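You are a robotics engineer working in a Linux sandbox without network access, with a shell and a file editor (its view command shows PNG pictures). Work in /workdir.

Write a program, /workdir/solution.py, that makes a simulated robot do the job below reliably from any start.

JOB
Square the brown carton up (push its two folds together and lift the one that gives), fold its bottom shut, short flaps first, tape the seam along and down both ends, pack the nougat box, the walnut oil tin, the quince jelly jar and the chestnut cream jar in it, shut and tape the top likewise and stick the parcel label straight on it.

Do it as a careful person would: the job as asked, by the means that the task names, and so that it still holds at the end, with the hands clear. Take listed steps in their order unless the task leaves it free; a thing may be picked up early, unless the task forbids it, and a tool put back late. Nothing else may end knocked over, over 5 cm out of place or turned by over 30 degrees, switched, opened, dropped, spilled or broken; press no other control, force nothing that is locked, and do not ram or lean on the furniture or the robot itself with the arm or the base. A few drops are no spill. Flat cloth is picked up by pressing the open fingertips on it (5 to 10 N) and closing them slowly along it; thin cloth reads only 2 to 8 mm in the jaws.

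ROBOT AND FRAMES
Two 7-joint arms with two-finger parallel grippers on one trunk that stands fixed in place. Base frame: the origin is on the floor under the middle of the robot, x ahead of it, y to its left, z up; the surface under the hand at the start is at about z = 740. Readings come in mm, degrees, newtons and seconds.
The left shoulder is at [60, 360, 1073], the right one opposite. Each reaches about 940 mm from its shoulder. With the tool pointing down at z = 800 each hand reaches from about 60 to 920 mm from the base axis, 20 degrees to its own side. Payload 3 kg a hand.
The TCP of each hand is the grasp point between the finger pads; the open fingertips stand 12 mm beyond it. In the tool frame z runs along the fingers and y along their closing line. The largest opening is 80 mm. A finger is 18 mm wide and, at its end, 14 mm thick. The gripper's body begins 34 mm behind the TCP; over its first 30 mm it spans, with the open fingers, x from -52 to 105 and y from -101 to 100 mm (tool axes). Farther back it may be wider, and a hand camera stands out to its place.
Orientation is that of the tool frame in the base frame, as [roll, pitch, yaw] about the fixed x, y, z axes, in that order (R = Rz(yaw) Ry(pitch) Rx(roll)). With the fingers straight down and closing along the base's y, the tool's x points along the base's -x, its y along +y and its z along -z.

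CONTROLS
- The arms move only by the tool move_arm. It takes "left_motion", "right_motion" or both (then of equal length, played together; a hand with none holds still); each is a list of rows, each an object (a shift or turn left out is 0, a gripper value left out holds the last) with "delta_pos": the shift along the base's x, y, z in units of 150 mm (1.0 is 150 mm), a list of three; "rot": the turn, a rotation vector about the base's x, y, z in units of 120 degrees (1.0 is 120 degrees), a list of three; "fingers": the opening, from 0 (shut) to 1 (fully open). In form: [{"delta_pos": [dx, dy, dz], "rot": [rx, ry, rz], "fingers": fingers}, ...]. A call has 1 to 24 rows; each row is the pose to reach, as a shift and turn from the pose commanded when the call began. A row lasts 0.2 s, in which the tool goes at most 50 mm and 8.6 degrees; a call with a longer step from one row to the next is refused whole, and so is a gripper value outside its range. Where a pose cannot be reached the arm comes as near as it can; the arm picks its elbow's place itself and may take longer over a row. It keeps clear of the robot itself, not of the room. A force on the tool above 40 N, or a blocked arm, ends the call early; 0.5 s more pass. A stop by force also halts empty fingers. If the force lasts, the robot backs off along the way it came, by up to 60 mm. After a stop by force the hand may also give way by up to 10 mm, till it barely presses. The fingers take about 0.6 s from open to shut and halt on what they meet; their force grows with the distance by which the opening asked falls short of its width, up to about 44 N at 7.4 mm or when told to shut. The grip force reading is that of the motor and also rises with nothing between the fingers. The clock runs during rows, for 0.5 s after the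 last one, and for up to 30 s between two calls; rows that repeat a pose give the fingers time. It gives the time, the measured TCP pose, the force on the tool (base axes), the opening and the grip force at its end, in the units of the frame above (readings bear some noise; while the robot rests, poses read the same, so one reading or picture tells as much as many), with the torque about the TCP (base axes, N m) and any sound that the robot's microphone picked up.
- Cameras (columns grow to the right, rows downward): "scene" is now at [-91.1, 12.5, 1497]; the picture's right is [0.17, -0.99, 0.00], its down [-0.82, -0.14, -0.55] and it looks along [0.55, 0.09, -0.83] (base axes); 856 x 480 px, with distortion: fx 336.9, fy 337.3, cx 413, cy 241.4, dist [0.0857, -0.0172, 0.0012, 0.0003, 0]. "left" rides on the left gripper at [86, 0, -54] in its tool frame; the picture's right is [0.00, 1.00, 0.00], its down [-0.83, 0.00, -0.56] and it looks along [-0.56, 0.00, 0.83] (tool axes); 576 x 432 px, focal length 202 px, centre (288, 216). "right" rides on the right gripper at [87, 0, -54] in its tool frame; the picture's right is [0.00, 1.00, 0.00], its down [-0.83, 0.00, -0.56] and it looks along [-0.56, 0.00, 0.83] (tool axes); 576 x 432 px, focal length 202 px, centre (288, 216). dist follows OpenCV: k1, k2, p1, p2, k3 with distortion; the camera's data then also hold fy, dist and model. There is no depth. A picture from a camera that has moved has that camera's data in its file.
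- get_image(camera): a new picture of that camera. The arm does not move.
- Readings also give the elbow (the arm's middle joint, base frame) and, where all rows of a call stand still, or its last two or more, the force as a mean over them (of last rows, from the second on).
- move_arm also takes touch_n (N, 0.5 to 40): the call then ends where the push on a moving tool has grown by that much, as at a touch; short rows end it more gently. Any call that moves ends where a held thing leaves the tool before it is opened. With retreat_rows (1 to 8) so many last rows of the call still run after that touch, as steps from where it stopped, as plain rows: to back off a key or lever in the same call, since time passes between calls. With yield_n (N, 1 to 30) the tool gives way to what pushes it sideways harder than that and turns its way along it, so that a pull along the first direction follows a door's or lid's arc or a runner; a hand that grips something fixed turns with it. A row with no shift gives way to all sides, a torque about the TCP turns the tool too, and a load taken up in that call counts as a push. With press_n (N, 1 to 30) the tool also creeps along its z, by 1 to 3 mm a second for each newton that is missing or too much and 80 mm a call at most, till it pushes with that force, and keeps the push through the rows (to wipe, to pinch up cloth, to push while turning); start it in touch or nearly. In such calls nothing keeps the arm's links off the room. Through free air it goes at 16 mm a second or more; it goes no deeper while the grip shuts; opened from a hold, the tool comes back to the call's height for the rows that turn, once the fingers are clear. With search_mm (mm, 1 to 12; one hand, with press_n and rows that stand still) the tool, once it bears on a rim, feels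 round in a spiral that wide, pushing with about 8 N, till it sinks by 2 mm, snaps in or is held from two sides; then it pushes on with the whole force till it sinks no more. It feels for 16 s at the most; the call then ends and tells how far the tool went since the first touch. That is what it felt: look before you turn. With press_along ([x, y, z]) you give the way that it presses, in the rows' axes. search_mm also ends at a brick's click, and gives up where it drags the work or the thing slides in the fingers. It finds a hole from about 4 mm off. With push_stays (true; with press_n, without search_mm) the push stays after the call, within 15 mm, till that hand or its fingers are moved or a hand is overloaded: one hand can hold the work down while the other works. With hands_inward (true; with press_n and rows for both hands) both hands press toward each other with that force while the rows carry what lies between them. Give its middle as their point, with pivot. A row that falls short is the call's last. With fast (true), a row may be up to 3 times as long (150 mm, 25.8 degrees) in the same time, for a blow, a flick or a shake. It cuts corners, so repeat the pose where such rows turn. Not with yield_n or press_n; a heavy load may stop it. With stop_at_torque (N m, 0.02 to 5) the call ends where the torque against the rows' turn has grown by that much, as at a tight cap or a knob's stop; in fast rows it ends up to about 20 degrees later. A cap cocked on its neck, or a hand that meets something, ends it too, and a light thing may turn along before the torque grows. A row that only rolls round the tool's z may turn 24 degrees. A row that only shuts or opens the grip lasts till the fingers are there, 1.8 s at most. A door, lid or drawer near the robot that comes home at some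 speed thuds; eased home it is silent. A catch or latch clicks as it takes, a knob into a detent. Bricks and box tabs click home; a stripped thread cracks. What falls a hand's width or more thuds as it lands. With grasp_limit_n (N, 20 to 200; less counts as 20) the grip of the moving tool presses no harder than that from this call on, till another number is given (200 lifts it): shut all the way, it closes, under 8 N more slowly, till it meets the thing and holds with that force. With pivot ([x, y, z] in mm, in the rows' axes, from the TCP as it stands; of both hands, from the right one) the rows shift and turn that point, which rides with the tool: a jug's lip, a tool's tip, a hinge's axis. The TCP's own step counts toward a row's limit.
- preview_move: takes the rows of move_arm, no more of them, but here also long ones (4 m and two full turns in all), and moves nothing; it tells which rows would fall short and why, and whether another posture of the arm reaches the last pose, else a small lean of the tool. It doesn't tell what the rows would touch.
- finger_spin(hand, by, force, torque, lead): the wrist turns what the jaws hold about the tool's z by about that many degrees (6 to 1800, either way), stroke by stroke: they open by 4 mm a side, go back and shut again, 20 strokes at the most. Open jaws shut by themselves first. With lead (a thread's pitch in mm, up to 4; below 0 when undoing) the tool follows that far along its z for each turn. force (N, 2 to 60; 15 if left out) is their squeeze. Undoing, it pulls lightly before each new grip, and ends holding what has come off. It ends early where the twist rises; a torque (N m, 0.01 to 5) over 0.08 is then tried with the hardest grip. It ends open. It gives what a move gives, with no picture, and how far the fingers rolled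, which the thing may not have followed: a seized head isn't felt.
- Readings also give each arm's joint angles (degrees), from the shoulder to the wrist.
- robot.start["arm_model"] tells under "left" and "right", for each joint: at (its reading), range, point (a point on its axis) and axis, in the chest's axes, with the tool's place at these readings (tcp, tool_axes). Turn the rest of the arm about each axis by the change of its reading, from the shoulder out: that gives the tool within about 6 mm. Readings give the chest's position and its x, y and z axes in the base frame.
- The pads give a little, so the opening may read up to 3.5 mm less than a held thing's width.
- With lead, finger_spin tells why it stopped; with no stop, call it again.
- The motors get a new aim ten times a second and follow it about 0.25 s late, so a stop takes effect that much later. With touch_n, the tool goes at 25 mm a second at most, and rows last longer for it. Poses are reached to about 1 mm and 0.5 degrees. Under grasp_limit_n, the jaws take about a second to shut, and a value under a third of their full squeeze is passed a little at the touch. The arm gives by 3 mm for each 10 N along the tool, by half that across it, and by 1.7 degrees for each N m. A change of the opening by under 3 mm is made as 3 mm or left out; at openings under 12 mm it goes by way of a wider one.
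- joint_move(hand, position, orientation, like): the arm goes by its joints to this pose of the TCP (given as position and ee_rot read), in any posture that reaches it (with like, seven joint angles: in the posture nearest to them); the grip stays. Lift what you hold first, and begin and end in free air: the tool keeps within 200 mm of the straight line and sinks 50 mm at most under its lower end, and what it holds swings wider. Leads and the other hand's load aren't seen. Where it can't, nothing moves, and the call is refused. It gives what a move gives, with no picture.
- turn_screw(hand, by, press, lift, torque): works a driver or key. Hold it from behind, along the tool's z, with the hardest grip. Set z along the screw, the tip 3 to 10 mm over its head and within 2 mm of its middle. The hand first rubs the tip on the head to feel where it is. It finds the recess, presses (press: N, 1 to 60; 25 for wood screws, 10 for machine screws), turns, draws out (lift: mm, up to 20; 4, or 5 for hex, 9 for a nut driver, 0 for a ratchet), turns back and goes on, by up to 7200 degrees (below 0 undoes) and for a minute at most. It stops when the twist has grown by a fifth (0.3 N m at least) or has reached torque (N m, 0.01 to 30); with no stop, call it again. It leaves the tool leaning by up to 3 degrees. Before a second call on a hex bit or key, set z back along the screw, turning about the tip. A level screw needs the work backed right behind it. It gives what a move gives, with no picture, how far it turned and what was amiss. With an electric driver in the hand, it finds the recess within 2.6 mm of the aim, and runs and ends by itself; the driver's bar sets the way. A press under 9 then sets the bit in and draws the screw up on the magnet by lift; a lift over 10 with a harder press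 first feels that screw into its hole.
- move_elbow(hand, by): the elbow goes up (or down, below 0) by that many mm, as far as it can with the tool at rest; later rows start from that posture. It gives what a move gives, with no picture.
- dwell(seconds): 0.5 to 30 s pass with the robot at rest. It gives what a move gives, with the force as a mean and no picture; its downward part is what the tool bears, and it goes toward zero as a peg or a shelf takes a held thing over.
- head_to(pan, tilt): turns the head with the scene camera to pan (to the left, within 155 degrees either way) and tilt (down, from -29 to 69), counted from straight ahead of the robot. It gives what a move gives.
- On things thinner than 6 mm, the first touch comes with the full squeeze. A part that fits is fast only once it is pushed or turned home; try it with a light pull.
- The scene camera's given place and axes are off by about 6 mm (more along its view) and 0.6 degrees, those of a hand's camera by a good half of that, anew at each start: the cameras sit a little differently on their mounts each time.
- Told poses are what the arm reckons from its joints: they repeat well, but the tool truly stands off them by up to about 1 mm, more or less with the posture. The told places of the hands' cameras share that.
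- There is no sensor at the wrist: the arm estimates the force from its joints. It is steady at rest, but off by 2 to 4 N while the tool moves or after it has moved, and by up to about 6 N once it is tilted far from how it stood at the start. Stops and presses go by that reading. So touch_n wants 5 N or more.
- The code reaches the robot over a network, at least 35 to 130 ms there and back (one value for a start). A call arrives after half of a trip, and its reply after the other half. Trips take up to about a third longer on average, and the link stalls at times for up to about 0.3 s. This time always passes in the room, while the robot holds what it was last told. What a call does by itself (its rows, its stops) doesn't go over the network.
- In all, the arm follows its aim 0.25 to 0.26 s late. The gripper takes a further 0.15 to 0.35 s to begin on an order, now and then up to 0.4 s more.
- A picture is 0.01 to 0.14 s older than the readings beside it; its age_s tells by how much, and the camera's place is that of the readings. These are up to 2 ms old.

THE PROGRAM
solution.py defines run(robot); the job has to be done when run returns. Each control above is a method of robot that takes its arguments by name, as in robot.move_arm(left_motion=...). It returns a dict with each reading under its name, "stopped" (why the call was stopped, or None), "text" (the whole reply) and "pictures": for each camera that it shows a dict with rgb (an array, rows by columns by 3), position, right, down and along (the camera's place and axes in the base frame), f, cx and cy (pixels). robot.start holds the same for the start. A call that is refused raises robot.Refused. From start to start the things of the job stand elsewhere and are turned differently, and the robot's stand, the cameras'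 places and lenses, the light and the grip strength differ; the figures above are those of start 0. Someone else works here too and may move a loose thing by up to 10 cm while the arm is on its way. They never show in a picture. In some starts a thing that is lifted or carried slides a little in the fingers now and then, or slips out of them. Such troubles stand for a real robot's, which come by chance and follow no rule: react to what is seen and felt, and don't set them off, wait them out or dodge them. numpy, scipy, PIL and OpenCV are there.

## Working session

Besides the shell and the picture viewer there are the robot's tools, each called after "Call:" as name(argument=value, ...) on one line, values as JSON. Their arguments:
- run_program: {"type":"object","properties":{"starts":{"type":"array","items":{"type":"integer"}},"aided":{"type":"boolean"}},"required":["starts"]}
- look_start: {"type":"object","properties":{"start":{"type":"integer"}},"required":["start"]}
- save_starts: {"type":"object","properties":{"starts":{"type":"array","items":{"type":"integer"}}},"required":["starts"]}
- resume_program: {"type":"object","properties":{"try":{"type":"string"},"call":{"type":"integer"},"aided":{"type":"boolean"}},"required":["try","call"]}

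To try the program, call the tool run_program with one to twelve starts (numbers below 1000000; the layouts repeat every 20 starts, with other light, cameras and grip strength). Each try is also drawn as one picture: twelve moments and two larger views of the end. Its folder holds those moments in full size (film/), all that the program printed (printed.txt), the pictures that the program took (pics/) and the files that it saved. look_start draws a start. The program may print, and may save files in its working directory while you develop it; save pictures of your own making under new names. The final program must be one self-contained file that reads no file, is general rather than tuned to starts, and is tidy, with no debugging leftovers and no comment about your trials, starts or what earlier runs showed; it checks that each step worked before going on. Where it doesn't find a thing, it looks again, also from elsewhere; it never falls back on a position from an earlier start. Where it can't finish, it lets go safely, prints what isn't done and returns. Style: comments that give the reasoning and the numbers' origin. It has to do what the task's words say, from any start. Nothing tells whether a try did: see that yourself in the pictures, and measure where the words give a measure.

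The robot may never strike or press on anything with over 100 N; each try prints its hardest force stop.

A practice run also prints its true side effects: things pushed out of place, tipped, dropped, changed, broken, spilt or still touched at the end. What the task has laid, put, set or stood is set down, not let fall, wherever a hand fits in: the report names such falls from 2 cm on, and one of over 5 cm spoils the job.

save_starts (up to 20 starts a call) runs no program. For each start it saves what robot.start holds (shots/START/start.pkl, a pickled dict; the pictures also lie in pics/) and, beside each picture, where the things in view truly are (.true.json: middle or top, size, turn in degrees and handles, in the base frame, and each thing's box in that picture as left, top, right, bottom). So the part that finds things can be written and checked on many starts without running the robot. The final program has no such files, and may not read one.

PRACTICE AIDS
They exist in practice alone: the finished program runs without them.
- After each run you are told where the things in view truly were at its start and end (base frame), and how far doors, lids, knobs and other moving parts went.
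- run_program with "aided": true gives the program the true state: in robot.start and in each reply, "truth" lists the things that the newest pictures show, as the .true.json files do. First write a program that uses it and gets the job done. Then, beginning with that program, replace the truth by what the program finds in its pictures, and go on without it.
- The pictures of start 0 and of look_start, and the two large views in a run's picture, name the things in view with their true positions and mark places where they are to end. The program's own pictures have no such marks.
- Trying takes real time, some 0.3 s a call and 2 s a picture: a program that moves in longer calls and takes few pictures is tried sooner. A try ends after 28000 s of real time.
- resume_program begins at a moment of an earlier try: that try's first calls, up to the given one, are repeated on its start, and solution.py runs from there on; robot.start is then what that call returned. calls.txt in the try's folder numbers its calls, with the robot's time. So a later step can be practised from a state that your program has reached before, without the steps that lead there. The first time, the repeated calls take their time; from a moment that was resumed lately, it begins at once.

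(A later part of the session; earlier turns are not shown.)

Call:
run_program(starts=[33,36,37,38,39,42,45,47,48,49,50,55], aided=true)

```text
start 33: the program ran to its end; ended at 2309 s after 1269 calls; force stops 0; side effects: none; picture: runs/101_start33/film.png
truly, at the start (base frame, mm): brown carton middle [505.0, -144.0, 742.0], turned -99.0 degrees; nougat box middle [505.0, 42.0, 757.0], turned -88.0 degrees; brown carton inside top [461.0, -137.0, 818.0], turned -99.0 degrees; walnut oil tin middle [653.0, 49.0, 773.0], turned -62.0 degrees; quince jelly jar middle [424.0, 49.0, 771.0], turned -25.0 degrees; chestnut cream jar middle [472.0, 179.0, 771.0], turned -13.0 degrees; parcel label middle [598.0, 186.0, 815.0], turned -77.0 degrees; label feeder middle [635.0, 194.0, 777.0], turned -77.0 degrees; brown carton back wall middle [481.0, -292.0, 751.0], turned to 178.0 degrees (shut 90.0, open 0.0); brown carton back top flap middle [569.0, -306.0, 751.0], turned to 0.0 degrees (shut 90.0, open 0.0); brown carton back bottom flap middle [393.0, -278.0, 751.0], turned to 0.0 degrees (shut 90.0, open 0.0); brown carton front top flap middle [592.0, -158.0, 742.0], turned to 0.0 degrees (shut 90.0, open 0.0); brown carton left wall middle [510.0, -109.0, 748.0], turned to 2.0 degrees (shut 90.0, open 0.0); brown carton left top flap middle [594.0, -122.0, 748.0], turned to 0.0 degrees (shut 90.0, open 0.0); brown carton front bottom flap middle [417.0, -130.0, 742.0], turned to 0.0 degrees (shut 90.0, open 0.0); brown carton left bottom flap middle [426.0, -96.0, 748.0], turned to 0.0 degrees (shut 90.0, open 0.0)
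truly, at the end (base frame, mm): brown carton middle [536.0, -140.0, 792.0], turned -55.0 degrees; parcel label middle [442.0, -202.0, 845.0], turned -146.0 degrees; red tape gun middle [557.0, -547.0, 769.0], turned 17.0 degrees
truly, parts that move: brown carton back wall turns from 90 (shut) to 0 (open) degrees: 178 at the start, 48 to 178 on the way, 90.2 at the end; brown carton back top flap turns from 90 (shut) to 0 (open) degrees: 0 at the start, -98.1 to 89.8 on the way, 89.8 at the end; brown carton back bottom flap turns from 90 (shut) to 0 (open) degrees: 0 at the start, -0.5 to 90 on the way, 90 at the end; brown carton front top flap turns from 90 (shut) to 0 (open) degrees: 0 at the start, -94.7 to 90 on the way, 89.8 at the end; brown carton left wall turns from 90 (shut) to 0 (open) degrees: 2 at the start, 2 to 132 on the way, 89.8 at the end; brown carton left top flap turns from 90 (shut) to 0 (open) degrees: 0 at the start, -16 to 110.1 on the way, 89.7 at the end; brown carton front bottom flap turns from 90 (shut) to 0 (open) degrees: 0 at the start, -0.1 to 90.1 on the way, 90 at the end; brown carton left bottom flap turns from 90 (shut) to 0 (open) degrees: 0 at the start, 0 to 106.2 on the way, 89.7 at the end
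While trying to pack the walnut oil tin: stopped in row 5 (left hand): the held thing left the tool; the commanded pose is now the measured one

start 36: the program ran to its end; ended at 3719 s after 1914 calls; force stops 1, the hardest at 40 N; side effects: none; picture: runs/101_start36/film.png
truly, at the start (base frame, mm): brown carton middle [385.0, -75.0, 742.0], turned -90.0 degrees; nougat box middle [395.0, 267.0, 757.0], turned 75.0 degrees; brown carton inside top [340.0, -75.0, 818.0], turned -90.0 degrees; walnut oil tin middle [292.0, 268.0, 773.0], turned 108.0 degrees; quince jelly jar middle [290.0, 110.0, 771.0], turned -90.0 degrees; chestnut cream jar middle [390.0, 139.0, 771.0], turned 113.0 degrees; parcel label middle [493.0, 160.0, 815.0], turned -90.0 degrees; leaflet middle [734.0, -150.0, 873.0], turned -90.0 degrees; label feeder middle [531.0, 160.0, 777.0], turned -90.0 degrees; brown carton back top flap middle [474.0, -225.0, 751.0], turned to 0.0 degrees (shut 90.0, open 0.0); brown carton front top flap middle [474.0, -75.0, 742.0], turned to 0.0 degrees (shut 90.0, open 0.0); brown carton left top flap middle [470.0, -40.0, 748.0], turned to 0.0 degrees (shut 90.0, open 0.0); brown carton back wall middle [385.0, -225.0, 751.0], turned to 178.0 degrees (shut 90.0, open 0.0); brown carton left wall middle [385.0, -40.0, 748.0], turned to 2.0 degrees (shut 90.0, open 0.0); brown carton back bottom flap middle [296.0, -225.0, 751.0], turned to 0.0 degrees (shut 90.0, open 0.0); brown carton left bottom flap middle [300.0, -40.0, 748.0], turned to 0.0 degrees (shut 90.0, open 0.0)
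truly, at the end (base frame, mm): brown carton middle [529.0, -250.0, 866.0], turned 91.0 degrees; nougat box middle [395.0, 267.0, 757.0], turned 75.0 degrees; brown carton inside top [452.0, -251.0, 911.0], turned 91.0 degrees; walnut oil tin middle [292.0, 268.0, 773.0], turned 108.0 degrees; quince jelly jar middle [290.0, 110.0, 771.0], turned -90.0 degrees; chestnut cream jar middle [390.0, 139.0, 771.0], turned 113.0 degrees; parcel label middle [493.0, 160.0, 815.0], turned -90.0 degrees; brown carton right bottom flap middle [451.0, -177.0, 913.0], turned to 89.7 degrees (shut 90.0, open 0.0); brown carton left bottom flap middle [452.0, -324.0, 913.0], turned to 89.7 degrees (shut 90.0, open 0.0); brown carton right wall middle [451.0, -139.0, 866.0], turned to 89.8 degrees (shut 90.0, open 0.0); brown carton left wall middle [453.0, -362.0, 866.0], turned to 89.8 degrees (shut 90.0, open 0.0); red tape gun middle [433.0, -570.0, 789.0], turned 162.0 degrees; brown carton back bottom flap middle [413.0, -251.0, 917.0], turned to 90.0 degrees (shut 90.0, open 0.0); brown carton front bottom flap middle [490.0, -250.0, 917.0], turned to 90.0 degrees (shut 90.0, open 0.0); label feeder middle [531.0, 160.0, 777.0], turned -90.0 degrees; brown carton right top flap middle [451.0, -139.0, 782.0], turned to 0.0 degrees (shut 90.0, open 0.0)
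truly, parts that move: brown carton back top flap turns from 90 (shut) to 0 (open) degrees: 0 at the start, 0 to 2.9 on the way, 0.9 at the end; brown carton front top flap turns from 90 (shut) to 0 (open) degrees: 0 at the start, -1.9 to 6.5 on the way, 0.9 at the end; brown carton left top flap turns from 90 (shut) to 0 (open) degrees: 0 at the start, 0 to 0 on the way, -0 at the end; brown carton back wall turns from 90 (shut) to 0 (open) degrees: 178 at the start, 48 to 178 on the way, 90.2 at the end; brown carton left wall turns from 90 (shut) to 0 (open) degrees: 2 at the start, 2 to 132 on the way, 89.8 at the end; brown carton back bottom flap turns from 90 (shut) to 0 (open) degrees: 0 at the start, -5.5 to 90.1 on the way, 90 at the end; brown carton left bottom flap turns from 90 (shut) to 0 (open) degrees: 0 at the start, -0.1 to 107.9 on the way, 89.7 at the end; brown carton right wall turns from 90 (shut) to 0 (open) degrees: 2 at the start, 2 to 98 on the way, 89.8 at the end
med
While working with the tape gun: the tape gun is not as it seemed
While working with the tape gun: the tape gun is not as it seemed
While working with the tape gun: the tape gun is not as it seemed
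While working with the tape gun: the tape gun is not as it seemed
While working with the tape gun: the tape gun is not as it seemed
While working with the tape gun: the tape gun is not as it seemed
While working with the tape gun: the tape gun is not as it seemed
While working with the tape gun: the tape gun is not as it seemed
While working with the tape gun: the tape gun is not as it seemed
While trying to turn the carton over: neither arm finds a way
While working with the tape gun: the tape gun is not as it seemed
While working with the tape gun: the tape gun is not as it seemed
While working with the tape gun: the tape gun is not as it seemed
While working with the tape gun: the tape gun is not as it seemed
While working with the tape gun: the tape gun is not as it seemed
While working with the tape gun: the tape gun is not as it seemed
While working with the tape gun: the tape gun is not as it seemed
While working with the tape gun: the tape gun is not as it seemed
While trying to turn the carton over: neither arm finds a way
While working with the tape gun: the tape gun is not as it seemed
While working with the tape gun: the tape gun is not as it seemed
While working with the tape gun: the tape gun is not as it seemed
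While working with the tape gun: the tape gun is not as it seemed
While working with the tape gun: the tape gun is not as it seemed
While working with the tape gun: the tape gun is not as it seemed
While trying to turn the carton over: neither arm finds a way
While working with the tape gun: the tape gun is not as it seemed
While working with the tape gun: the tape gun is not as it seemed
While working with the tape gun: the tape gun is not as it seemed
While working with the tape gun: the tape gun is not as it seemed
While working with the tape gun: the tape gun is not as it seemed
While working with the tape gun: the tape gun is not as it seemed
While working with the tape gun: the tape gun is not as it seemed
While working with the tape gun: the tape gun is not as it seemed
While working with the tape gun: the tape gun is not as it seemed
While working with the tape gun: the tape gun is not as it seemed
While working with the tape gun: the tape gun is not as it seemed
While working with the tape gun: the tape gun is not as it seemed

start 37: the program ran to its end; ended at 2097 s after 1176 calls; force stops 0; side effects: none; picture: runs/101_start37/film.png
truly, at the start (base frame, mm): brown carton middle [525.0, -28.0, 742.0], turned -81.0 degrees; nougat box middle [374.0, 145.0, 757.0], turned -99.0 degrees; brown carton inside top [481.0, -35.0, 818.0], turned -81.0 degrees; walnut oil tin middle [482.0, 168.0, 773.0], turned 150.0 degrees; quince jelly jar middle [427.0, 378.0, 771.0], turned -137.0 degrees; chestnut cream jar middle [539.0, 259.0, 771.0], turned 123.0 degrees; parcel label middle [653.0, 197.0, 815.0], turned -96.0 degrees; leaflet middle [793.0, -116.0, 873.0], turned -88.0 degrees; brown carton back top flap middle [637.0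, -161.0, 751.0], turned to 0.0 degrees (shut 90.0, open 0.0); brown carton back wall middle [550.0, -176.0, 751.0], turned to 178.0 degrees (shut 90.0, open 0.0); brown carton front top flap middle [613.0, -13.0, 742.0], turned to 0.0 degrees (shut 90.0, open 0.0); brown carton left top flap middle [604.0, 21.0, 748.0], turned to 0.0 degrees (shut 90.0, open 0.0); brown carton left wall middle [520.0, 7.0, 748.0], turned to 2.0 degrees (shut 90.0, open 0.0); brown carton back bottom flap middle [462.0, -190.0, 751.0], turned to 0.0 degrees (shut 90.0, open 0.0); brown carton front bottom flap middle [438.0, -42.0, 742.0], turned to 0.0 degrees (shut 90.0, open 0.0); label feeder middle [691.0, 193.0, 777.0], turned -96.0 degrees
truly, at the end (base frame, mm): brown carton middle [537.0, -141.0, 792.0], turned -55.0 degrees; parcel label middle [441.0, -202.0, 845.0], turned -145.0 degrees
truly, parts that move: brown carton back top flap turns from 90 (shut) to 0 (open) degrees: 0 at the start, -98.7 to 90.1 on the way, 90 at the end; brown carton back wall turns from 90 (shut) to 0 (open) degrees: 178 at the start, 47.5 to 178 on the way, 90.2 at the end; brown carton front top flap turns from 90 (shut) to 0 (open) degrees: 0 at the start, -93.9 to 90 on the way, 89.8 at the end; brown carton left top flap turns from 90 (shut) to 0 (open) degrees: 0 at the start, -15.6 to 110.2 on the way, 89.7 at the end; brown carton left wall turns from 90 (shut) to 0 (open) degrees: 2 at the start, 2 to 132.5 on the way, 89.8 at the end; brown carton back bottom flap turns from 90 (shut) to 0 (open) degrees: 0 at the start, -4.2 to 90 on the way, 90 at the end; brown carton front bottom flap turns from 90 (shut) to 0 (open) degrees: 0 at the start, -1.5 to 90.1 on the way, 90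 at the end; brown carton left bottom flap turns from 90 (shut) to 0 (open) degrees: 0 at the start, 0 to 109.2 on the way, 89.7 at the end

start 38: the program ran to its end; ended at 2286 s after 1275 calls; force stops 0; side effects: none; picture: runs/101_start38/film.png
truly, at the start (base frame, mm): brown carton middle [535.0, -176.0, 742.0], turned -71.0 degrees; nougat box middle [608.0, 236.0, 757.0], turned -176.0 degrees; brown carton inside top [493.0, -191.0, 818.0], turned -71.0 degrees; walnut oil tin middle [439.0, 30.0, 773.0], turned -167.0 degrees; quince jelly jar middle [475.0, 275.0, 771.0], turned -117.0 degrees; chestnut cream jar middle [482.0, 122.0, 771.0], turned -70.0 degrees; parcel label middle [660.0, 105.0, 815.0], turned -90.0 degrees; brown carton back wall middle [583.0, -319.0, 751.0], turned to 178.0 degrees (shut 90.0, open 0.0); brown carton back top flap middle [667.0, -290.0, 751.0], turned to 0.0 degrees (shut 90.0, open 0.0); brown carton back bottom flap middle [499.0, -347.0, 751.0], turned to 0.0 degrees (shut 90.0, open 0.0); brown carton front top flap middle [620.0, -148.0, 742.0], turned to 0.0 degrees (shut 90.0, open 0.0); label feeder middle [698.0, 105.0, 777.0], turned -90.0 degrees; brown carton left wall middle [524.0, -143.0, 748.0], turned to 2.0 degrees (shut 90.0, open 0.0); brown carton left top flap middle [605.0, -116.0, 748.0], turned to 0.0 degrees (shut 90.0, open 0.0); brown carton front bottom flap middle [451.0, -205.0, 742.0], turned to 0.0 degrees (shut 90.0, open 0.0); brown carton left bottom flap middle [444.0, -170.0, 748.0], turned to 0.0 degrees (shut 90.0, open 0.0)
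truly, at the end (base frame, mm): brown carton middle [534.0, -142.0, 792.0], turned -56.0 degrees; parcel label middle [439.0, -204.0, 845.0], turned -145.0 degrees
truly, parts that move: brown carton back wall turns from 90 (shut) to 0 (open) degrees: 178 at the start, 47.4 to 178 on the way, 90.2 at the end; brown carton back top flap turns from 90 (shut) to 0 (open) degrees: 0 at the start, -97.4 to 90 on the way, 90 at the end; brown carton back bottom flap turns from 90 (shut) to 0 (open) degrees: 0 at the start, -1.1 to 90.3 on the way, 90 at the end; brown carton front top flap turns from 90 (shut) to 0 (open) degrees: 0 at the start, -93.7 to 89.7 on the way, 89.6 at the end; brown carton left wall turns from 90 (shut) to 0 (open) degrees: 2 at the start, 2 to 132.6 on the way, 89.8 at the end; brown carton left top flap turns from 90 (shut) to 0 (open) degrees: 0 at the start, -14.8 to 110.4 on the way, 89.7 at the end; brown carton front bottom flap turns from 90 (shut) to 0 (open) degrees: 0 at the start, -2.3 to 90.1 on the way, 90 at the end; brown carton left bottom flap turns from 90 (shut) to 0 (open) degrees: 0 at the start, 0 to 109.7 on the way, 89.7 at the end
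While working with the tape gun: stopped in row 15 (right hand): the held thing left the tool; the commanded pose is now the measured one

start 39: the program ran to its end; ended at 2462 s after 1342 calls; force stops 0; side effects: none; picture: runs/101_start39/film.png
truly, at the start (base frame, mm): brown carton middle [682.0, -180.0, 742.0], turned -85.0 degrees; nougat box middle [628.0, 192.0, 757.0], turned -124.0 degrees; brown carton inside top [638.0, -184.0, 818.0], turned -85.0 degrees; walnut oil tin middle [710.0, -11.0, 773.0], turned 135.0 degrees; quince jelly jar middle [561.0, 6.0, 771.0], turned -175.0 degrees; chestnut cream jar middle [623.0, 78.0, 771.0], turned 85.0 degrees; parcel label middle [737.0, 149.0, 815.0], turned -97.0 degrees; brown carton back bottom flap middle [607.0, -337.0, 751.0], turned to 0.0 degrees (shut 90.0, open 0.0); brown carton back wall middle [696.0, -329.0, 751.0], turned to 178.0 degrees (shut 90.0, open 0.0); brown carton front bottom flap middle [594.0, -188.0, 742.0], turned to 0.0 degrees (shut 90.0, open 0.0); brown carton left bottom flap middle [594.0, -152.0, 748.0], turned to 0.0 degrees (shut 90.0, open 0.0); brown carton back top flap middle [784.0, -321.0, 751.0], turned to 0.0 degrees (shut 90.0, open 0.0); brown carton left wall middle [679.0, -145.0, 748.0], turned to 2.0 degrees (shut 90.0, open 0.0); label feeder middle [774.0, 144.0, 777.0], turned -97.0 degrees; red tape gun middle [701.0, -608.0, 769.0], turned 12.0 degrees; brown carton front top flap middle [771.0, -172.0, 742.0], turned to 0.0 degrees (shut 90.0, open 0.0)
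truly, at the end (base frame, mm): brown carton middle [640.0, -145.0, 792.0], turned -56.0 degrees; parcel label middle [545.0, -207.0, 845.0], turned -146.0 degrees
truly, parts that move: brown carton back bottom flap turns from 90 (shut) to 0 (open) degrees: 0 at the start, -2 to 90 on the way, 90 at the end; brown carton back wall turns from 90 (shut) to 0 (open) degrees: 178 at the start, 48.3 to 178 on the way, 90.3 at the end; brown carton front bottom flap turns from 90 (shut) to 0 (open) degrees: 0 at the start, -2.1 to 90.1 on the way, 90 at the end; brown carton left bottom flap turns from 90 (shut) to 0 (open) degrees: 0 at the start, 0 to 109.5 on the way, 89.7 at the end; brown carton back top flap turns from 90 (shut) to 0 (open) degrees: 0 at the start, -95.5 to 90.1 on the way, 89.9 at the end; brown carton left wall turns from 90 (shut) to 0 (open) degrees: 2 at the start, 2 to 131.7 on the way, 89.7 at the end; brown carton front top flap turns from 90 (shut) to 0 (open) degrees: 0 at the start, -93.2 to 89.6 on the way, 89.5 at the end; brown carton left top flap turns from 90 (shut) to 0 (open) degrees: 0 at the start, 0 to 109.8 on the way, 89.7 at the end
While working with the tape gun: the tape gun is not where it seemed to be

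start 42: the program ran to its end; ended at 2149 s after 1175 calls; force stops 0; side effects: none; picture: runs/101_start42/film.png
truly, at the start (base frame, mm): brown carton middle [383.0, -120.0, 742.0], turned -69.0 degrees; nougat box middle [454.0, 354.0, 757.0], turned 41.0 degrees; brown carton inside top [341.0, -136.0, 818.0], turned -69.0 degrees; walnut oil tin middle [437.0, 119.0, 773.0], turned 15.0 degrees; quince jelly jar middle [351.0, 124.0, 771.0], turned 138.0 degrees; chestnut cream jar middle [348.0, 247.0, 771.0], turned -177.0 degrees; parcel label middle [564.0, 139.0, 815.0], turned -75.0 degrees; brown carton back top flap middle [519.0, -228.0, 751.0], turned to 0.0 degrees (shut 90.0, open 0.0); brown carton front top flap middle [465.0, -88.0, 742.0], turned to 0.0 degrees (shut 90.0, open 0.0); brown carton left top flap middle [449.0, -57.0, 748.0], turned to 0.0 degrees (shut 90.0, open 0.0); brown carton back wall middle [436.0, -260.0, 751.0], turned to 178.0 degrees (shut 90.0, open 0.0); label feeder middle [601.0, 149.0, 777.0], turned -75.0 degrees; brown carton left wall middle [370.0, -87.0, 748.0], turned to 2.0 degrees (shut 90.0, open 0.0); brown carton back bottom flap middle [353.0, -292.0, 751.0], turned to 0.0 degrees (shut 90.0, open 0.0); brown carton front bottom flap middle [300.0, -152.0, 742.0], turned to 0.0 degrees (shut 90.0, open 0.0); brown carton left bottom flap middle [291.0, -118.0, 748.0], turned to 0.0 degrees (shut 90.0, open 0.0)
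truly, at the end (base frame, mm): brown carton middle [541.0, -146.0, 792.0], turned -60.0 degrees; parcel label middle [440.0, -199.0, 845.0], turned -150.0 degrees; red tape gun middle [476.0, -437.0, 769.0], turned 15.0 degrees
truly, parts that move: brown carton back top flap turns from 90 (shut) to 0 (open) degrees: 0 at the start, -94.7 to 90 on the way, 90 at the end; brown carton front top flap turns from 90 (shut) to 0 (open) degrees: 0 at the start, -92.1 to 90 on the way, 89.8 at the end; brown carton left top flap turns from 90 (shut) to 0 (open) degrees: 0 at the start, -16 to 109.9 on the way, 89.7 at the end; brown carton back wall turns from 90 (shut) to 0 (open) degrees: 178 at the start, 47.7 to 178 on the way, 90.2 at the end; brown carton left wall turns from 90 (shut) to 0 (open) degrees: 2 at the start, 2 to 132.3 on the way, 89.8 at the end; brown carton back bottom flap turns from 90 (shut) to 0 (open) degrees: 0 at the start, -2 to 90.1 on the way, 90 at the end; brown carton front bottom flap turns from 90 (shut) to 0 (open) degrees: 0 at the start, -1.5 to 90.1 on the way, 90 at the end; brown carton left bottom flap turns from 90 (shut) to 0 (open) degrees: 0 at the start, 0 to 109.9 on the way, 89.7 at the end
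While working with the tape gun: stopped in row 24 (right hand): the held thing left the tool; the commanded pose is now the measured one

start 45: the program ran to its end; ended at 2226 s after 1267 calls; force stops 0; side effects: none; picture: runs/101_start45/film.png
truly, at the start (base frame, mm): brown carton middle [389.0, -236.0, 742.0], turned -78.0 degrees; nougat box middle [380.0, 33.0, 757.0], turned 178.0 degrees; brown carton inside top [345.0, -246.0, 818.0], turned -78.0 degrees; walnut oil tin middle [429.0, -63.0, 773.0], turned 1.0 degrees; quince jelly jar middle [284.0, 11.0, 771.0], turned -72.0 degrees; chestnut cream jar middle [342.0, 148.0, 771.0], turned 40.0 degrees; parcel label middle [542.0, 18.0, 815.0], turned -68.0 degrees; brown carton back wall middle [420.0, -383.0, 751.0], turned to 178.0 degrees (shut 90.0, open 0.0); label feeder middle [577.0, 32.0, 777.0], turned -68.0 degrees; brown carton back top flap middle [506.0, -365.0, 751.0], turned to 0.0 degrees (shut 90.0, open 0.0); brown carton back bottom flap middle [333.0, -401.0, 751.0], turned to 0.0 degrees (shut 90.0, open 0.0); red tape gun middle [427.0, -587.0, 769.0], turned 25.0 degrees; leaflet middle [717.0, -340.0, 873.0], turned -93.0 degrees; brown carton front top flap middle [475.0, -218.0, 742.0], turned to 0.0 degrees (shut 90.0, open 0.0); brown carton front bottom flap middle [302.0, -255.0, 742.0], turned to 0.0 degrees (shut 90.0, open 0.0); brown carton left wall middle [381.0, -202.0, 748.0], turned to 2.0 degrees (shut 90.0, open 0.0)
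truly, at the end (base frame, mm): brown carton middle [496.0, -159.0, 792.0], turned -54.0 degrees; parcel label middle [401.0, -223.0, 845.0], turned -144.0 degrees; red tape gun middle [428.0, -585.0, 769.0], turned 26.0 degrees
truly, parts that move: brown carton back wall turns from 90 (shut) to 0 (open) degrees: 178 at the start, 47.8 to 178 on the way, 90.2 at the end; brown carton back top flap turns from 90 (shut) to 0 (open) degrees: 0 at the start, -98.1 to 90.1 on the way, 90 at the end; brown carton back bottom flap turns from 90 (shut) to 0 (open) degrees: 0 at the start, -1.1 to 90 on the way, 90 at the end; brown carton front top flap turns from 90 (shut) to 0 (open) degrees: 0 at the start, -91.2 to 90.1 on the way, 89.9 at the end; brown carton front bottom flap turns from 90 (shut) to 0 (open) degrees: 0 at the start, -1.5 to 90 on the way, 90 at the end; brown carton left wall turns from 90 (shut) to 0 (open) degrees: 2 at the start, 2 to 132.2 on the way, 89.8 at the end; brown carton left top flap turns from 90 (shut) to 0 (open) degrees: 0 at the start, -20.3 to 109.7 on the way, 89.7 at the end; brown carton left bottom flap turns from 90 (shut) to 0 (open) degrees: 0 at the start, 0 to 108.4 on the way, 89.7 at the end

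start 47: the program ran to its end; ended at 2085 s after 1166 calls; force stops 0; side effects: none; picture: runs/101_start47/film.png
truly, at the start (base frame, mm): nougat box middle [330.0, 257.0, 757.0], turned 119.0 degrees; brown carton inside top [381.0, -130.0, 818.0], turned -64.0 degrees; walnut oil tin middle [427.0, 104.0, 773.0], turned -80.0 degrees; quince jelly jar middle [328.0, 80.0, 771.0], turned 30.0 degrees; chestnut cream jar middle [431.0, 268.0, 771.0], turned 85.0 degrees; parcel label middle [550.0, 133.0, 815.0], turned -82.0 degrees; brown carton back top flap middle [567.0, -207.0, 751.0], turned to 0.0 degrees (shut 90.0, open 0.0); brown carton back wall middle [487.0, -245.0, 751.0], turned to 178.0 degrees (shut 90.0, open 0.0); leaflet middle [792.0, -160.0, 873.0], turned -83.0 degrees; brown carton front top flap middle [501.0, -72.0, 742.0], turned to 0.0 degrees (shut 90.0, open 0.0); brown carton back bottom flap middle [407.0, -284.0, 751.0], turned to 0.0 degrees (shut 90.0, open 0.0); brown carton left top flap middle [483.0, -42.0, 748.0], turned to 0.0 degrees (shut 90.0, open 0.0); label feeder middle [587.0, 139.0, 777.0], turned -82.0 degrees; brown carton left wall middle [406.0, -79.0, 748.0], turned to 2.0 degrees (shut 90.0, open 0.0); brown carton front bottom flap middle [341.0, -149.0, 742.0], turned to 0.0 degrees (shut 90.0, open 0.0); brown carton left bottom flap middle [330.0, -116.0, 748.0], turned to 0.0 degrees (shut 90.0, open 0.0)
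truly, at the end (base frame, mm): brown carton middle [526.0, -144.0, 792.0], turned -56.0 degrees; parcel label middle [434.0, -208.0, 845.0], turned -146.0 degrees; red tape gun middle [490.0, -510.0, 769.0], turned 32.0 degrees
truly, parts that move: brown carton back top flap turns from 90 (shut) to 0 (open) degrees: 0 at the start, -94.5 to 89.9 on the way, 89.9 at the end; brown carton back wall turns from 90 (shut) to 0 (open) degrees: 178 at the start, 48 to 178 on the way, 90.2 at the end; brown carton front top flap turns from 90 (shut) to 0 (open) degrees: 0 at the start, -92.1 to 90 on the way, 89.8 at the end; brown carton back bottom flap turns from 90 (shut) to 0 (open) degrees: 0 at the start, -3.3 to 90 on the way, 90 at the end; brown carton left top flap turns from 90 (shut) to 0 (open) degrees: 0 at the start, -16 to 109.4 on the way, 89.7 at the end; brown carton left wall turns from 90 (shut) to 0 (open) degrees: 2 at the start, 2 to 132 on the way, 89.8 at the end; brown carton front bottom flap turns from 90 (shut) to 0 (open) degrees: 0 at the start, -1.5 to 90.2 on the way, 90 at the end; brown carton left bottom flap turns from 90 (shut) to 0 (open) degrees: 0 at the start, 0 to 109.6 on the way, 89.7 at the end

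start 48: the program ran to its end; ended at 2204 s after 1247 calls; force stops 0; side effects: none; picture: runs/101_start48/film.png
truly, at the start (base frame, mm): brown carton middle [558.0, -106.0, 742.0], turned -74.0 degrees; nougat box middle [417.0, 208.0, 757.0], turned -9.0 degrees; brown carton inside top [515.0, -118.0, 818.0], turned -74.0 degrees; walnut oil tin middle [427.0, 12.0, 773.0], turned -22.0 degrees; quince jelly jar middle [473.0, 93.0, 771.0], turned 105.0 degrees; chestnut cream jar middle [363.0, 110.0, 771.0], turned 141.0 degrees; parcel label middle [587.0, 123.0, 815.0], turned -93.0 degrees; label feeder middle [625.0, 121.0, 777.0], turned -93.0 degrees; brown carton left bottom flap middle [466.0, -95.0, 748.0], turned to 0.0 degrees (shut 90.0, open 0.0); brown carton front bottom flap middle [472.0, -130.0, 742.0], turned to 0.0 degrees (shut 90.0, open 0.0); brown carton left wall middle [548.0, -72.0, 748.0], turned to 2.0 degrees (shut 90.0, open 0.0); brown carton back bottom flap middle [513.0, -274.0, 751.0], turned to 0.0 degrees (shut 90.0, open 0.0); brown carton back wall middle [598.0, -250.0, 751.0], turned to 178.0 degrees (shut 90.0, open 0.0); brown carton left top flap middle [630.0, -49.0, 748.0], turned to 0.0 degrees (shut 90.0, open 0.0); brown carton front top flap middle [643.0, -82.0, 742.0], turned to 0.0 degrees (shut 90.0, open 0.0); brown carton back top flap middle [684.0, -226.0, 751.0], turned to 0.0 degrees (shut 90.0, open 0.0)
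truly, at the end (base frame, mm): brown carton middle [543.0, -148.0, 792.0], turned -60.0 degrees; parcel label middle [444.0, -201.0, 845.0], turned -151.0 degrees; red tape gun middle [552.0, -579.0, 769.0], turned 6.0 degrees
truly, parts that move: brown carton left bottom flap turns from 90 (shut) to 0 (open) degrees: 0 at the start, 0 to 105.9 on the way, 89.7 at the end; brown carton front bottom flap turns from 90 (shut) to 0 (open) degrees: 0 at the start, -0.3 to 90.1 on the way, 90 at the end; brown carton left wall turns from 90 (shut) to 0 (open) degrees: 2 at the start, 2 to 131.5 on the way, 89.8 at the end; brown carton back bottom flap turns from 90 (shut) to 0 (open) degrees: 0 at the start, -1.2 to 90 on the way, 90 at the end; brown carton back wall turns from 90 (shut) to 0 (open) degrees: 178 at the start, 48.5 to 178 on the way, 90.2 at the end; brown carton left top flap turns from 90 (shut) to 0 (open) degrees: 0 at the start, -15.4 to 109.6 on the way, 89.7 at the end; brown carton front top flap turns from 90 (shut) to 0 (open) degrees: 0 at the start, -93 to 90 on the way, 89.8 at the end; brown carton back top flap turns from 90 (shut) to 0 (open) degrees: 0 at the start, -97.4 to 89.9 on the way, 89.9 at the end

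start 49: the program ran to its end; ended at 2174 s after 1188 calls; force stops 0; side effects: none; picture: runs/101_start49/film.png
truly, at the start (base frame, mm): brown carton middle [535.0, -125.0, 742.0], turned -90.0 degrees; nougat box middle [557.0, 164.0, 757.0], turned 108.0 degrees; brown carton inside top [490.0, -125.0, 818.0], turned -90.0 degrees; walnut oil tin middle [568.0, 49.0, 773.0], turned 64.0 degrees; quince jelly jar middle [472.0, 117.0, 771.0], turned 51.0 degrees; chestnut cream jar middle [472.0, 238.0, 771.0], turned -177.0 degrees; parcel label middle [643.0, 110.0, 815.0], turned -90.0 degrees; brown carton back wall middle [535.0, -275.0, 751.0], turned to 178.0 degrees (shut 90.0, open 0.0); brown carton back bottom flap middle [446.0, -275.0, 751.0], turned to 0.0 degrees (shut 90.0, open 0.0); brown carton left wall middle [535.0, -90.0, 748.0], turned to 2.0 degrees (shut 90.0, open 0.0); brown carton front bottom flap middle [446.0, -125.0, 742.0], turned to 0.0 degrees (shut 90.0, open 0.0); brown carton left bottom flap middle [450.0, -90.0, 748.0], turned to 0.0 degrees (shut 90.0, open 0.0); brown carton back top flap middle [624.0, -275.0, 751.0], turned to 0.0 degrees (shut 90.0, open 0.0); brown carton front top flap middle [624.0, -125.0, 742.0], turned to 0.0 degrees (shut 90.0, open 0.0); brown carton left top flap middle [620.0, -90.0, 748.0], turned to 0.0 degrees (shut 90.0, open 0.0); label feeder middle [681.0, 110.0, 777.0], turned -90.0 degrees
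truly, at the end (base frame, mm): brown carton middle [538.0, -146.0, 792.0], turned -58.0 degrees; parcel label middle [444.0, -207.0, 845.0], turned -147.0 degrees; red tape gun middle [566.0, -526.0, 769.0], turned 10.0 degrees
truly, parts that move: brown carton back wall turns from 90 (shut) to 0 (open) degrees: 178 at the start, 47.9 to 178 on the way, 90.2 at the end; brown carton back bottom flap turns from 90 (shut) to 0 (open) degrees: 0 at the start, -1.6 to 89.9 on the way, 89.9 at the end; brown carton left wall turns from 90 (shut) to 0 (open) degrees: 2 at the start, 2 to 132.1 on the way, 89.8 at the end; brown carton front bottom flap turns from 90 (shut) to 0 (open) degrees: 0 at the start, -1.5 to 90.1 on the way, 90 at the end; brown carton left bottom flap turns from 90 (shut) to 0 (open) degrees: 0 at the start, 0 to 110.6 on the way, 89.7 at the end; brown carton back top flap turns from 90 (shut) to 0 (open) degrees: 0 at the start, -95.2 to 89.8 on the way, 89.8 at the end; brown carton front top flap turns from 90 (shut) to 0 (open) degrees: 0 at the start, -92 to 90 on the way, 89.8 at the end; brown carton left top flap turns from 90 (shut) to 0 (open) degrees: 0 at the start, -16.2 to 109.8 on the way, 89.7 at the end

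start 50: the program ran to its end; ended at 2117 s after 1185 calls; force stops 0; side effects: none; picture: runs/101_start50/film.png
truly, at the start (base frame, mm): brown carton middle [440.0, -174.0, 742.0], turned -81.0 degrees; nougat box middle [280.0, 222.0, 757.0], turned -166.0 degrees; brown carton inside top [396.0, -181.0, 818.0], turned -81.0 degrees; walnut oil tin middle [450.0, -11.0, 773.0], turned -171.0 degrees; quince jelly jar middle [378.0, 68.0, 771.0], turned 121.0 degrees; chestnut cream jar middle [289.0, 86.0, 771.0], turned 14.0 degrees; parcel label middle [536.0, 139.0, 815.0], turned -101.0 degrees; brown carton back top flap middle [551.0, -308.0, 751.0], turned to 0.0 degrees (shut 90.0, open 0.0); label feeder middle [573.0, 132.0, 777.0], turned -101.0 degrees; brown carton back wall middle [464.0, -322.0, 751.0], turned to 178.0 degrees (shut 90.0, open 0.0); brown carton front top flap middle [528.0, -160.0, 742.0], turned to 0.0 degrees (shut 90.0, open 0.0); brown carton left top flap middle [519.0, -126.0, 748.0], turned to 0.0 degrees (shut 90.0, open 0.0); brown carton left wall middle [435.0, -139.0, 748.0], turned to 2.0 degrees (shut 90.0, open 0.0); brown carton back bottom flap middle [376.0, -336.0, 751.0], turned to 0.0 degrees (shut 90.0, open 0.0); brown carton front bottom flap middle [353.0, -188.0, 742.0], turned to 0.0 degrees (shut 90.0, open 0.0); leaflet middle [808.0, -124.0, 873.0], turned -93.0 degrees
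truly, at the end (base frame, mm): brown carton middle [536.0, -141.0, 792.0], turned -55.0 degrees; parcel label middle [442.0, -204.0, 845.0], turned -146.0 degrees; red tape gun middle [411.0, -544.0, 769.0], turned 11.0 degrees
truly, parts that move: brown carton back top flap turns from 90 (shut) to 0 (open) degrees: 0 at the start, -98.5 to 90.1 on the way, 90 at the end; brown carton back wall turns from 90 (shut) to 0 (open) degrees: 178 at the start, 48 to 178 on the way, 90.3 at the end; brown carton front top flap turns from 90 (shut) to 0 (open) degrees: 0 at the start, -93.7 to 90.1 on the way, 89.9 at the end; brown carton left top flap turns from 90 (shut) to 0 (open) degrees: 0 at the start, -15.5 to 109.5 on the way, 89.7 at the end; brown carton left wall turns from 90 (shut) to 0 (open) degrees: 2 at the start, 2 to 132 on the way, 89.7 at the end; brown carton back bottom flap turns from 90 (shut) to 0 (open) degrees: 0 at the start, -3.1 to 90.1 on the way, 90 at the end; brown carton front bottom flap turns from 90 (shut) to 0 (open) degrees: 0 at the start, -1.5 to 90 on the way, 90 at the end; brown carton left bottom flap turns from 90 (shut) to 0 (open) degrees: 0 at the start, 0 to 108.7 on the way, 89.7 at the end

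start 55: the program ran to its end; ended at 2266 s after 1264 calls; force stops 0; side effects: none; picture: runs/101_start55/film.png
truly, at the start (base frame, mm): brown carton middle [488.0, -181.0, 742.0], turned -96.0 degrees; nougat box middle [538.0, 51.0, 757.0], turned -99.0 degrees; brown carton inside top [444.0, -176.0, 818.0], turned -96.0 degrees; walnut oil tin middle [598.0, 160.0, 773.0], turned -86.0 degrees; quince jelly jar middle [450.0, 1.0, 771.0], turned -47.0 degrees; chestnut cream jar middle [445.0, 171.0, 771.0], turned 69.0 degrees; parcel label middle [646.0, 21.0, 815.0], turned -65.0 degrees; brown carton back wall middle [472.0, -330.0, 751.0], turned to 178.0 degrees (shut 90.0, open 0.0); label feeder middle [680.0, 37.0, 777.0], turned -65.0 degrees; brown carton back bottom flap middle [384.0, -320.0, 751.0], turned to 0.0 degrees (shut 90.0, open 0.0); brown carton left wall middle [492.0, -146.0, 748.0], turned to 2.0 degrees (shut 90.0, open 0.0); brown carton back top flap middle [561.0, -339.0, 751.0], turned to 0.0 degrees (shut 90.0, open 0.0); brown carton front bottom flap middle [400.0, -171.0, 742.0], turned to 0.0 degrees (shut 90.0, open 0.0); brown carton front top flap middle [577.0, -190.0, 742.0], turned to 0.0 degrees (shut 90.0, open 0.0); brown carton left bottom flap middle [408.0, -137.0, 748.0], turned to 0.0 degrees (shut 90.0, open 0.0); brown carton left top flap middle [577.0, -155.0, 748.0], turned to 0.0 degrees (shut 90.0, open 0.0)
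truly, at the end (base frame, mm): brown carton middle [509.0, -288.0, 792.0], turned -85.0 degrees; parcel label middle [397.0, -302.0, 845.0], turned -174.0 degrees; brown carton right top flap middle [439.0, -369.0, 839.0], turned to 89.7 degrees (shut 90.0, open 0.0); brown carton right wall middle [443.0, -407.0, 792.0], turned to 89.8 degrees (shut 90.0, open 0.0); red tape gun middle [594.0, -615.0, 769.0], turned -8.0 degrees; brown carton back top flap middle [394.0, -299.0, 843.0], turned to 89.9 degrees (shut 90.0, open 0.0); brown carton front top flap middle [471.0, -292.0, 843.0], turned to 89.7 degrees (shut 90.0, open 0.0)
truly, parts that move: brown carton back wall turns from 90 (shut) to 0 (open) degrees: 178 at the start, 47.8 to 178 on the way, 90.2 at the end; brown carton back bottom flap turns from 90 (shut) to 0 (open) degrees: 0 at the start, -1.9 to 90.1 on the way, 90 at the end; brown carton left wall turns from 90 (shut) to 0 (open) degrees: 2 at the start, 2 to 132.2 on the way, 89.8 at the end; brown carton back top flap turns from 90 (shut) to 0 (open) degrees: 0 at the start, -96.6 to 90 on the way, 89.9 at the end; brown carton front bottom flap turns from 90 (shut) to 0 (open) degrees: 0 at the start, -1.4 to 90.1 on the way, 90 at the end; brown carton front top flap turns from 90 (shut) to 0 (open) degrees: 0 at the start, -93.5 to 89.9 on the way, 89.7 at the end; brown carton left bottom flap turns from 90 (shut) to 0 (open) degrees: 0 at the start, -0.1 to 110.1 on the way, 89.7 at the end; brown carton left top flap turns from 90 (shut) to 0 (open) degrees: 0 at the start, -16.4 to 109.9 on the way, 89.7 at the end
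```

```bash
cd /workdir; cat dev/filt.py | head -30; for s in 33 38 39 42; do echo "--- $s"; python3 dev/filt.py runs/101_start$s/log.txt | cut -c1-170 | head -24; done
```

```text
import sys,re
# prints what is out of the ordinary; -v keeps the traces
V='-v' in sys.argv; act=None
for l in open(sys.argv[1]):
    if l.startswith(('==','  carried','    label p','    label dr','    label l','  plan','  stroke','  hub','  edge','calib','station','tape at','    tape')) and not V: continue
    m=re.match(r'  (check|spot) [^]]*\] ([\d.-]+) ([\d.]+)(?: ERR \[(.*)\] (\S+))?',l)
    if m:
        err=max(abs(float(x)) for x in m[4].split()) if m[4] else 0; sure=.42 if m[1]=='check' else .3
        ok=float(m[2])>=sure and float(m[3])>=sure-.1
        if (ok and err<8 and abs(float(m[5] or 0))<8) or (m[1]=='check' and not ok and err<8): continue
    m=re.match(r'  best \d+ (\d+)',l)
    if m and (int(m[1])>4 or int(m[1])==0) and not V: continue
    m=re.match(r'  carton \[[^]]*\] ([\d.-]+) ([\d.]+)(?: ERR \[([^]]*)\] (\S+) (\S+) \[([^]]*)\])?',l)
    if m and not V:
        if min(float(m[1]),float(m[2]))>.58 and (not m[3] or (max(abs(float(x)) for x in m[3].split())<3.6 and abs(float(m[4]))<1.5 and abs(float(m[5]))<2.5 and max(abs(float(x))*(abs(abs(float(x))-90)>4) for x in m[6].split()[::2])<14)): continue
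    if not V:
        if re.match(r'    .*#\d+ \(.* L \[',l):
            f=[abs(float(x)) for g in re.findall(r'[LR] \[(.*?)\]',l) for x in g.split()]
            if max(f)<20: continue
        m=re.match(r'    gun in hand.*side err (\S+)',l)
        if m and abs(float(m[1]))<5: continue
        m=re.match(r'  (wall|top) (\S+)',l)
        if m and (115<float(m[2])<124 or 5<float(m[2])<11): continue
        if re.match(r'  (took tape gun 2[12]|#\d+ heard: snap$|pushed|took (quince|chest|waln))',l): continue
        if l.startswith('ACT'):
            a=' '.join(l.split()[1:-2]); print(('%s %s'%(a,l.split()[-1]) if a!=act else l.split()[-1]),end='; '); act=a; continue
    print(re.sub(r'(?<=\S) +',' ',l.rstrip()).replace('stopped in row','row').replace('(the readings are from after the stop); the commanded pose is now the measured one','').replace('f0 r-0 b0 l0','-').replace('.0,',',').replace('.0]',']').replace('. ',' ')[:200])
--- 33
  aside nougat box
  took nougat box 43.4 14.3 [1 0 1.]
  aside quince jelly jar
square the carton up #133; #156; #177; #205; fold the short flaps #225; fold the long flaps #258; tape the seam #289; #311; #388; #408; #428; #448;     gun in hand: centr
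turn the carton over #525; #545; #563; bend the long flaps #581; pack the nougat box #619;   aside nougat box
  took nougat box 43.4 15.2 [ 1 -0 3.]
#643;   took nougat box 43.4 13.9 [-0 1 2.]
    packed nougat box [ -0.2 -31.8 21 ] 179.0 0 [743, 778]
pack the walnut oil tin #667;   #677 heard: thud
  #677 STOP row 5 (left hand): the held thing left the tool; the commanded pose is now the measured one
TROUBLE pack the walnut oil tin row 5 (left hand): the held thing left the tool; the commanded pose is now the measured one
  check walnut oil tin [595.5 32.4 105.5] 0.43 0.44 ERR [-2.5 0.4] 12.5
#689;   spot walnut oil tin [595.4 32.4 105.5] 0.42 0.44 ERR [-2.6 0.4] 12.5
  spot walnut oil tin [605.6 25.5 182.7] 0.74 0.54 ERR [ 7.6 -6.5] 89.7
  spot walnut oil tin [601.3 38.3 3 ] 0.76 0.46 ERR [3.3 6.3] 90.0
  spot walnut oil tin [600.9 39.8 2.4] 0.79 0.59 ERR [2.9 7.8] 89.4
    packed walnut oil tin [-5.4 38.7 21 ] -180.0 90 [743, 779]
pack the quince jelly jar #724;     packed quince jelly jar [-55 1.6 38 ] 7.0 0 [747, 809]
pack the chestnut cream jar #750;     packed chestnut cream jar [53.9 5.5 38 ] -13.0 0 [747, 809]
bend the long flaps #775; fold the short flaps #811; fold the long flaps #845; tape the seam #876; #898;   MOVED #919 red tape gun [638, -405, 888] [628, -390, 887]
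#975; #995; #1015; #1035;   MOVED #1056 red tape gun [626, -407, 888] [616, -393, 888]
  label [-12.7 115.6 0 ] 3.0 0.03
stick the label on #1111;   option [-25, 1]
    label dabbed [598, 186, 815] -77.0 0 [814, 816] [ 0 -2 1.]
--- 38
  carton [ 560.6 -247.1 -71.6 2.6 -0 -4.1 3.9 -4.2] 0.8 0.54
  spot walnut oil tin [442.2 16.9 11.4] 0.38 0.35 ERR [ 3.2 -13.1] -1.6
  spot chestnut cream jar [476.1 107.1 0 ] 0.55 0.52 ERR [ -5.9 -14.9] 0
  #72 STOP row 15 (right hand): the held thing left the tool; the commanded pose is now the measured one
TROUBLE gun row 15 (right hand): the held thing left the tool; the commanded pose is now the measured one
  spot tape gun [347.9 471.7 63.3] 0.31 0.24 ERR [-266.1 1131.7] -70.7 1
  spot tape gun [492 487 -9.9] 0.35 0.4 ERR [-122 1147.] 36.1 2
  spot tape gun [499.4 497.3 -9.7] 0.34 0.4 ERR [-114.6 1157.3] 36.3 3
  spot tape gun [ 599.1 -694.3 -46.5] 0.47 0.78 ERR [-14.9 -34.3] -0.5 1
  spot tape gun [ 587.7 -664.1 145 ] 0.44 0.34 ERR [-26.3 -4.1] 11.0 2
  spot tape gun [ 624.8 -679.2 145.9] 0.45 0.15 ERR [ 10.8 -19.2] 11.9 3
  spot tape gun [357.6 466.9 49 ] 0.31 0.16 ERR [-138.4 1257.9] 34.0 1
  spot tape gun [493.9 488 -9.6] 0.34 0.44 ERR [ -2.1 1279 ] -24.6 2
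  spot tape gun [498.6 496.6 -10 ] 0.33 0.45 ERR [ 2.6 1287.6] -25.0 3
square the carton up #98; #121;   check leaflet [ 914.1 -163.6 -100.2] 0.08 0.37 ERR [-14.9 -92.6] -0.2
#142;   check leaflet [ 867.3 -149.9 -56.5] 0.26 0.05 ERR [-61.7 -78.9] 43.5
#170; fold the short flaps #190; fold the long flaps #224;   check leaflet [ 879.6 -152.4 -56 ] 0.3 0.05 ERR [-49.4 -81.4] 44.0
tape the seam #255; #277;   top 5.0
#359; #379; #399; #419;   aside walnut oil tin
  aside chestnut cream jar
turn the carton over #555; #576; #594; bend the long flaps #612; pack the nougat box #650;   aside nougat box
  slide [-122.4 -156.3 0 ]
  MOVED #666 nougat box [608, 236, 757] [494, 88, 757]
#678;   took nougat box 44.0 9.6 [ 1 -1 1.]
--- 39
  spot quince jelly jar [562.6 -2.7 0.3] 0.55 0.52 ERR [ 1.6 -8.7] 0
  spot chestnut cream jar [625.5 69.9 0.1] 0.77 0.77 ERR [ 2.5 -8.1] 0
  aside walnut oil tin
  aside quince jelly jar
  aside chestnut cream jar
  spot tape gun [ 726.4 -528.3 108.8] 0.23 0.29 ERR [25.4 79.7] -83.2
  spot tape gun [514.1 263.7 0.1] 0.3 0.28 ERR [-186.9 871.7] -11.9
  spot tape gun [525.9 258.4 0 ] 0.34 0.28 ERR [-175.1 866.4] -12.0
  MOVED #152 quince jelly jar [571, 269, 771] [592, 273, 771]
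  spot tape gun [590.9 267.7 170.5] 0.31 0.15 ERR [-110.1 875.7] -21.5
  spot tape gun [ 624.1 269.7 -177.7] 0.32 0.12 ERR [-76.9 877.7] -9.7
TROUBLE gun the tape gun is not where it seemed to be
  spot tape gun [ 715.9 -627.6 17.7] 0.56 0.58 ERR [ 14.9 -19.6] 5.7 1
  spot tape gun [ 691.9 -593 28.5] 0.49 0.42 ERR [-9.1 15 ] 16.5 2
  spot tape gun [ 713.1 -627.5 14.5] 0.43 0.58 ERR [ 12.1 -19.5] 2.5 3
  spot tape gun [ 723 -639.3 12.1] 0.48 0.84 ERR [ 22 -31.3] 0.1 1
  spot tape gun [ 687.3 -627.6 -158.5] 0.47 0.19 ERR [-13.7 -19.6] 9.5 2
  spot tape gun [ 730.1 -615.5 -151.7] 0.44 0.12 ERR [29.1 -7.5] 16.3 3
  spot tape gun [ 641.5 -699.8 -164.3] 0.41 0.92 ERR [-8.5 30.2] 0.7 1
  spot tape gun [ 508.6 239 -163.8] 0.39 0.7 ERR [-141.4 969 ] 1.2 2
  spot tape gun [514 431.5 -1.9] 0.27 0.35 ERR [-136 1161.5] -16.9 3
square the carton up #183; #206; #227; #255; fold the short flaps #275; fold the long flaps #310; tape the seam #341; #363; #438; #458; #478; #498;   top 11.0
    gun in hand: centre err [ 3.1 0.6 -4.3] roller side err 6.6 [ 1 -2 -5.]
turn the carton over #572; #592; #610; bend the long flaps #628; pack the nougat box #667;   aside nougat box
--- 42
  carton [ 412.2 -186.5 -69 1.2 -2.3 -1.2 7.7 2.8] 0.74 0.53
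  spot label feeder [590.8 153.8 -76.3] 0.45 0.66 ERR [1.8 8 ] -1.3
  spot quince jelly jar [354.1 134.3 0.5] 0.47 0.43 ERR [ 3.1 10.3] 0
  spot chestnut cream jar [350.2 255.8 0.1] 0.56 0.48 ERR [2.2 8.8] 0
  spot tape gun [ 345.4 -543.5 -2.8] 0.06 0.06 ERR [-115.6 206.5] -17.8
square the carton up #81; #104; #125; #153; fold the short flaps #173; fold the long flaps #207; tape the seam #238; #260; #336; #356; #376; #396; turn the carton over #4
    packed nougat box [ 0.8 -29.6 20 ] 1.0 0 [743, 778]
pack the walnut oil tin #592;     packed walnut oil tin [ 0.1 46.2 37 ] 0.0 0 [743, 810]
pack the quince jelly jar #616;     packed quince jelly jar [-55.4 7.1 38 ] 137.0 0 [747, 809]
pack the chestnut cream jar #640;     packed chestnut cream jar [52.8 2.6 38 ] 124.0 0 [747, 809]
bend the long flaps #665; fold the short flaps #702; fold the long flaps #735; tape the seam #766; #788;   MOVED #808 red tape gun [620, -413, 887] [611, -397, 887]
#864; #884; #904; #924;   MOVED #945 red tape gun [609, -419, 888] [600, -403, 887]
  label [-24.3 46.2 0 ] -9.0 0.07
stick the label on #1001;   option [-25, 1]
    label dabbed [564, 139, 815] -75.0 0 [814, 816] [1 3 1.]
  label [-24.2 46.2 0 ] -9.000000000000007 0.08
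#1065;   option [-25, 1]
    label dabbed [440, -199, 845] -150.0 0 [845, 845] [1 3 2.]
  label [ -5.8 -38.2 0 ] 0.0 0.85
  best 6 4
  #1148 STOP row 24 (right hand): the held thing left the tool; the commanded pose is now the measured one
TROUBLE gun row 24 (right hand): the held thing left the tool; the commanded pose is now the measured one
  spot tape gun [ 494.7 -499.3 66 ] 0.52 0.62 ERR [28.7 -8.3] 2.0 1
  spot tape gun [ 457.2 -489.6 77 ] 0.52 0.39 ERR [-8.8 1.4] 13.0 2
```

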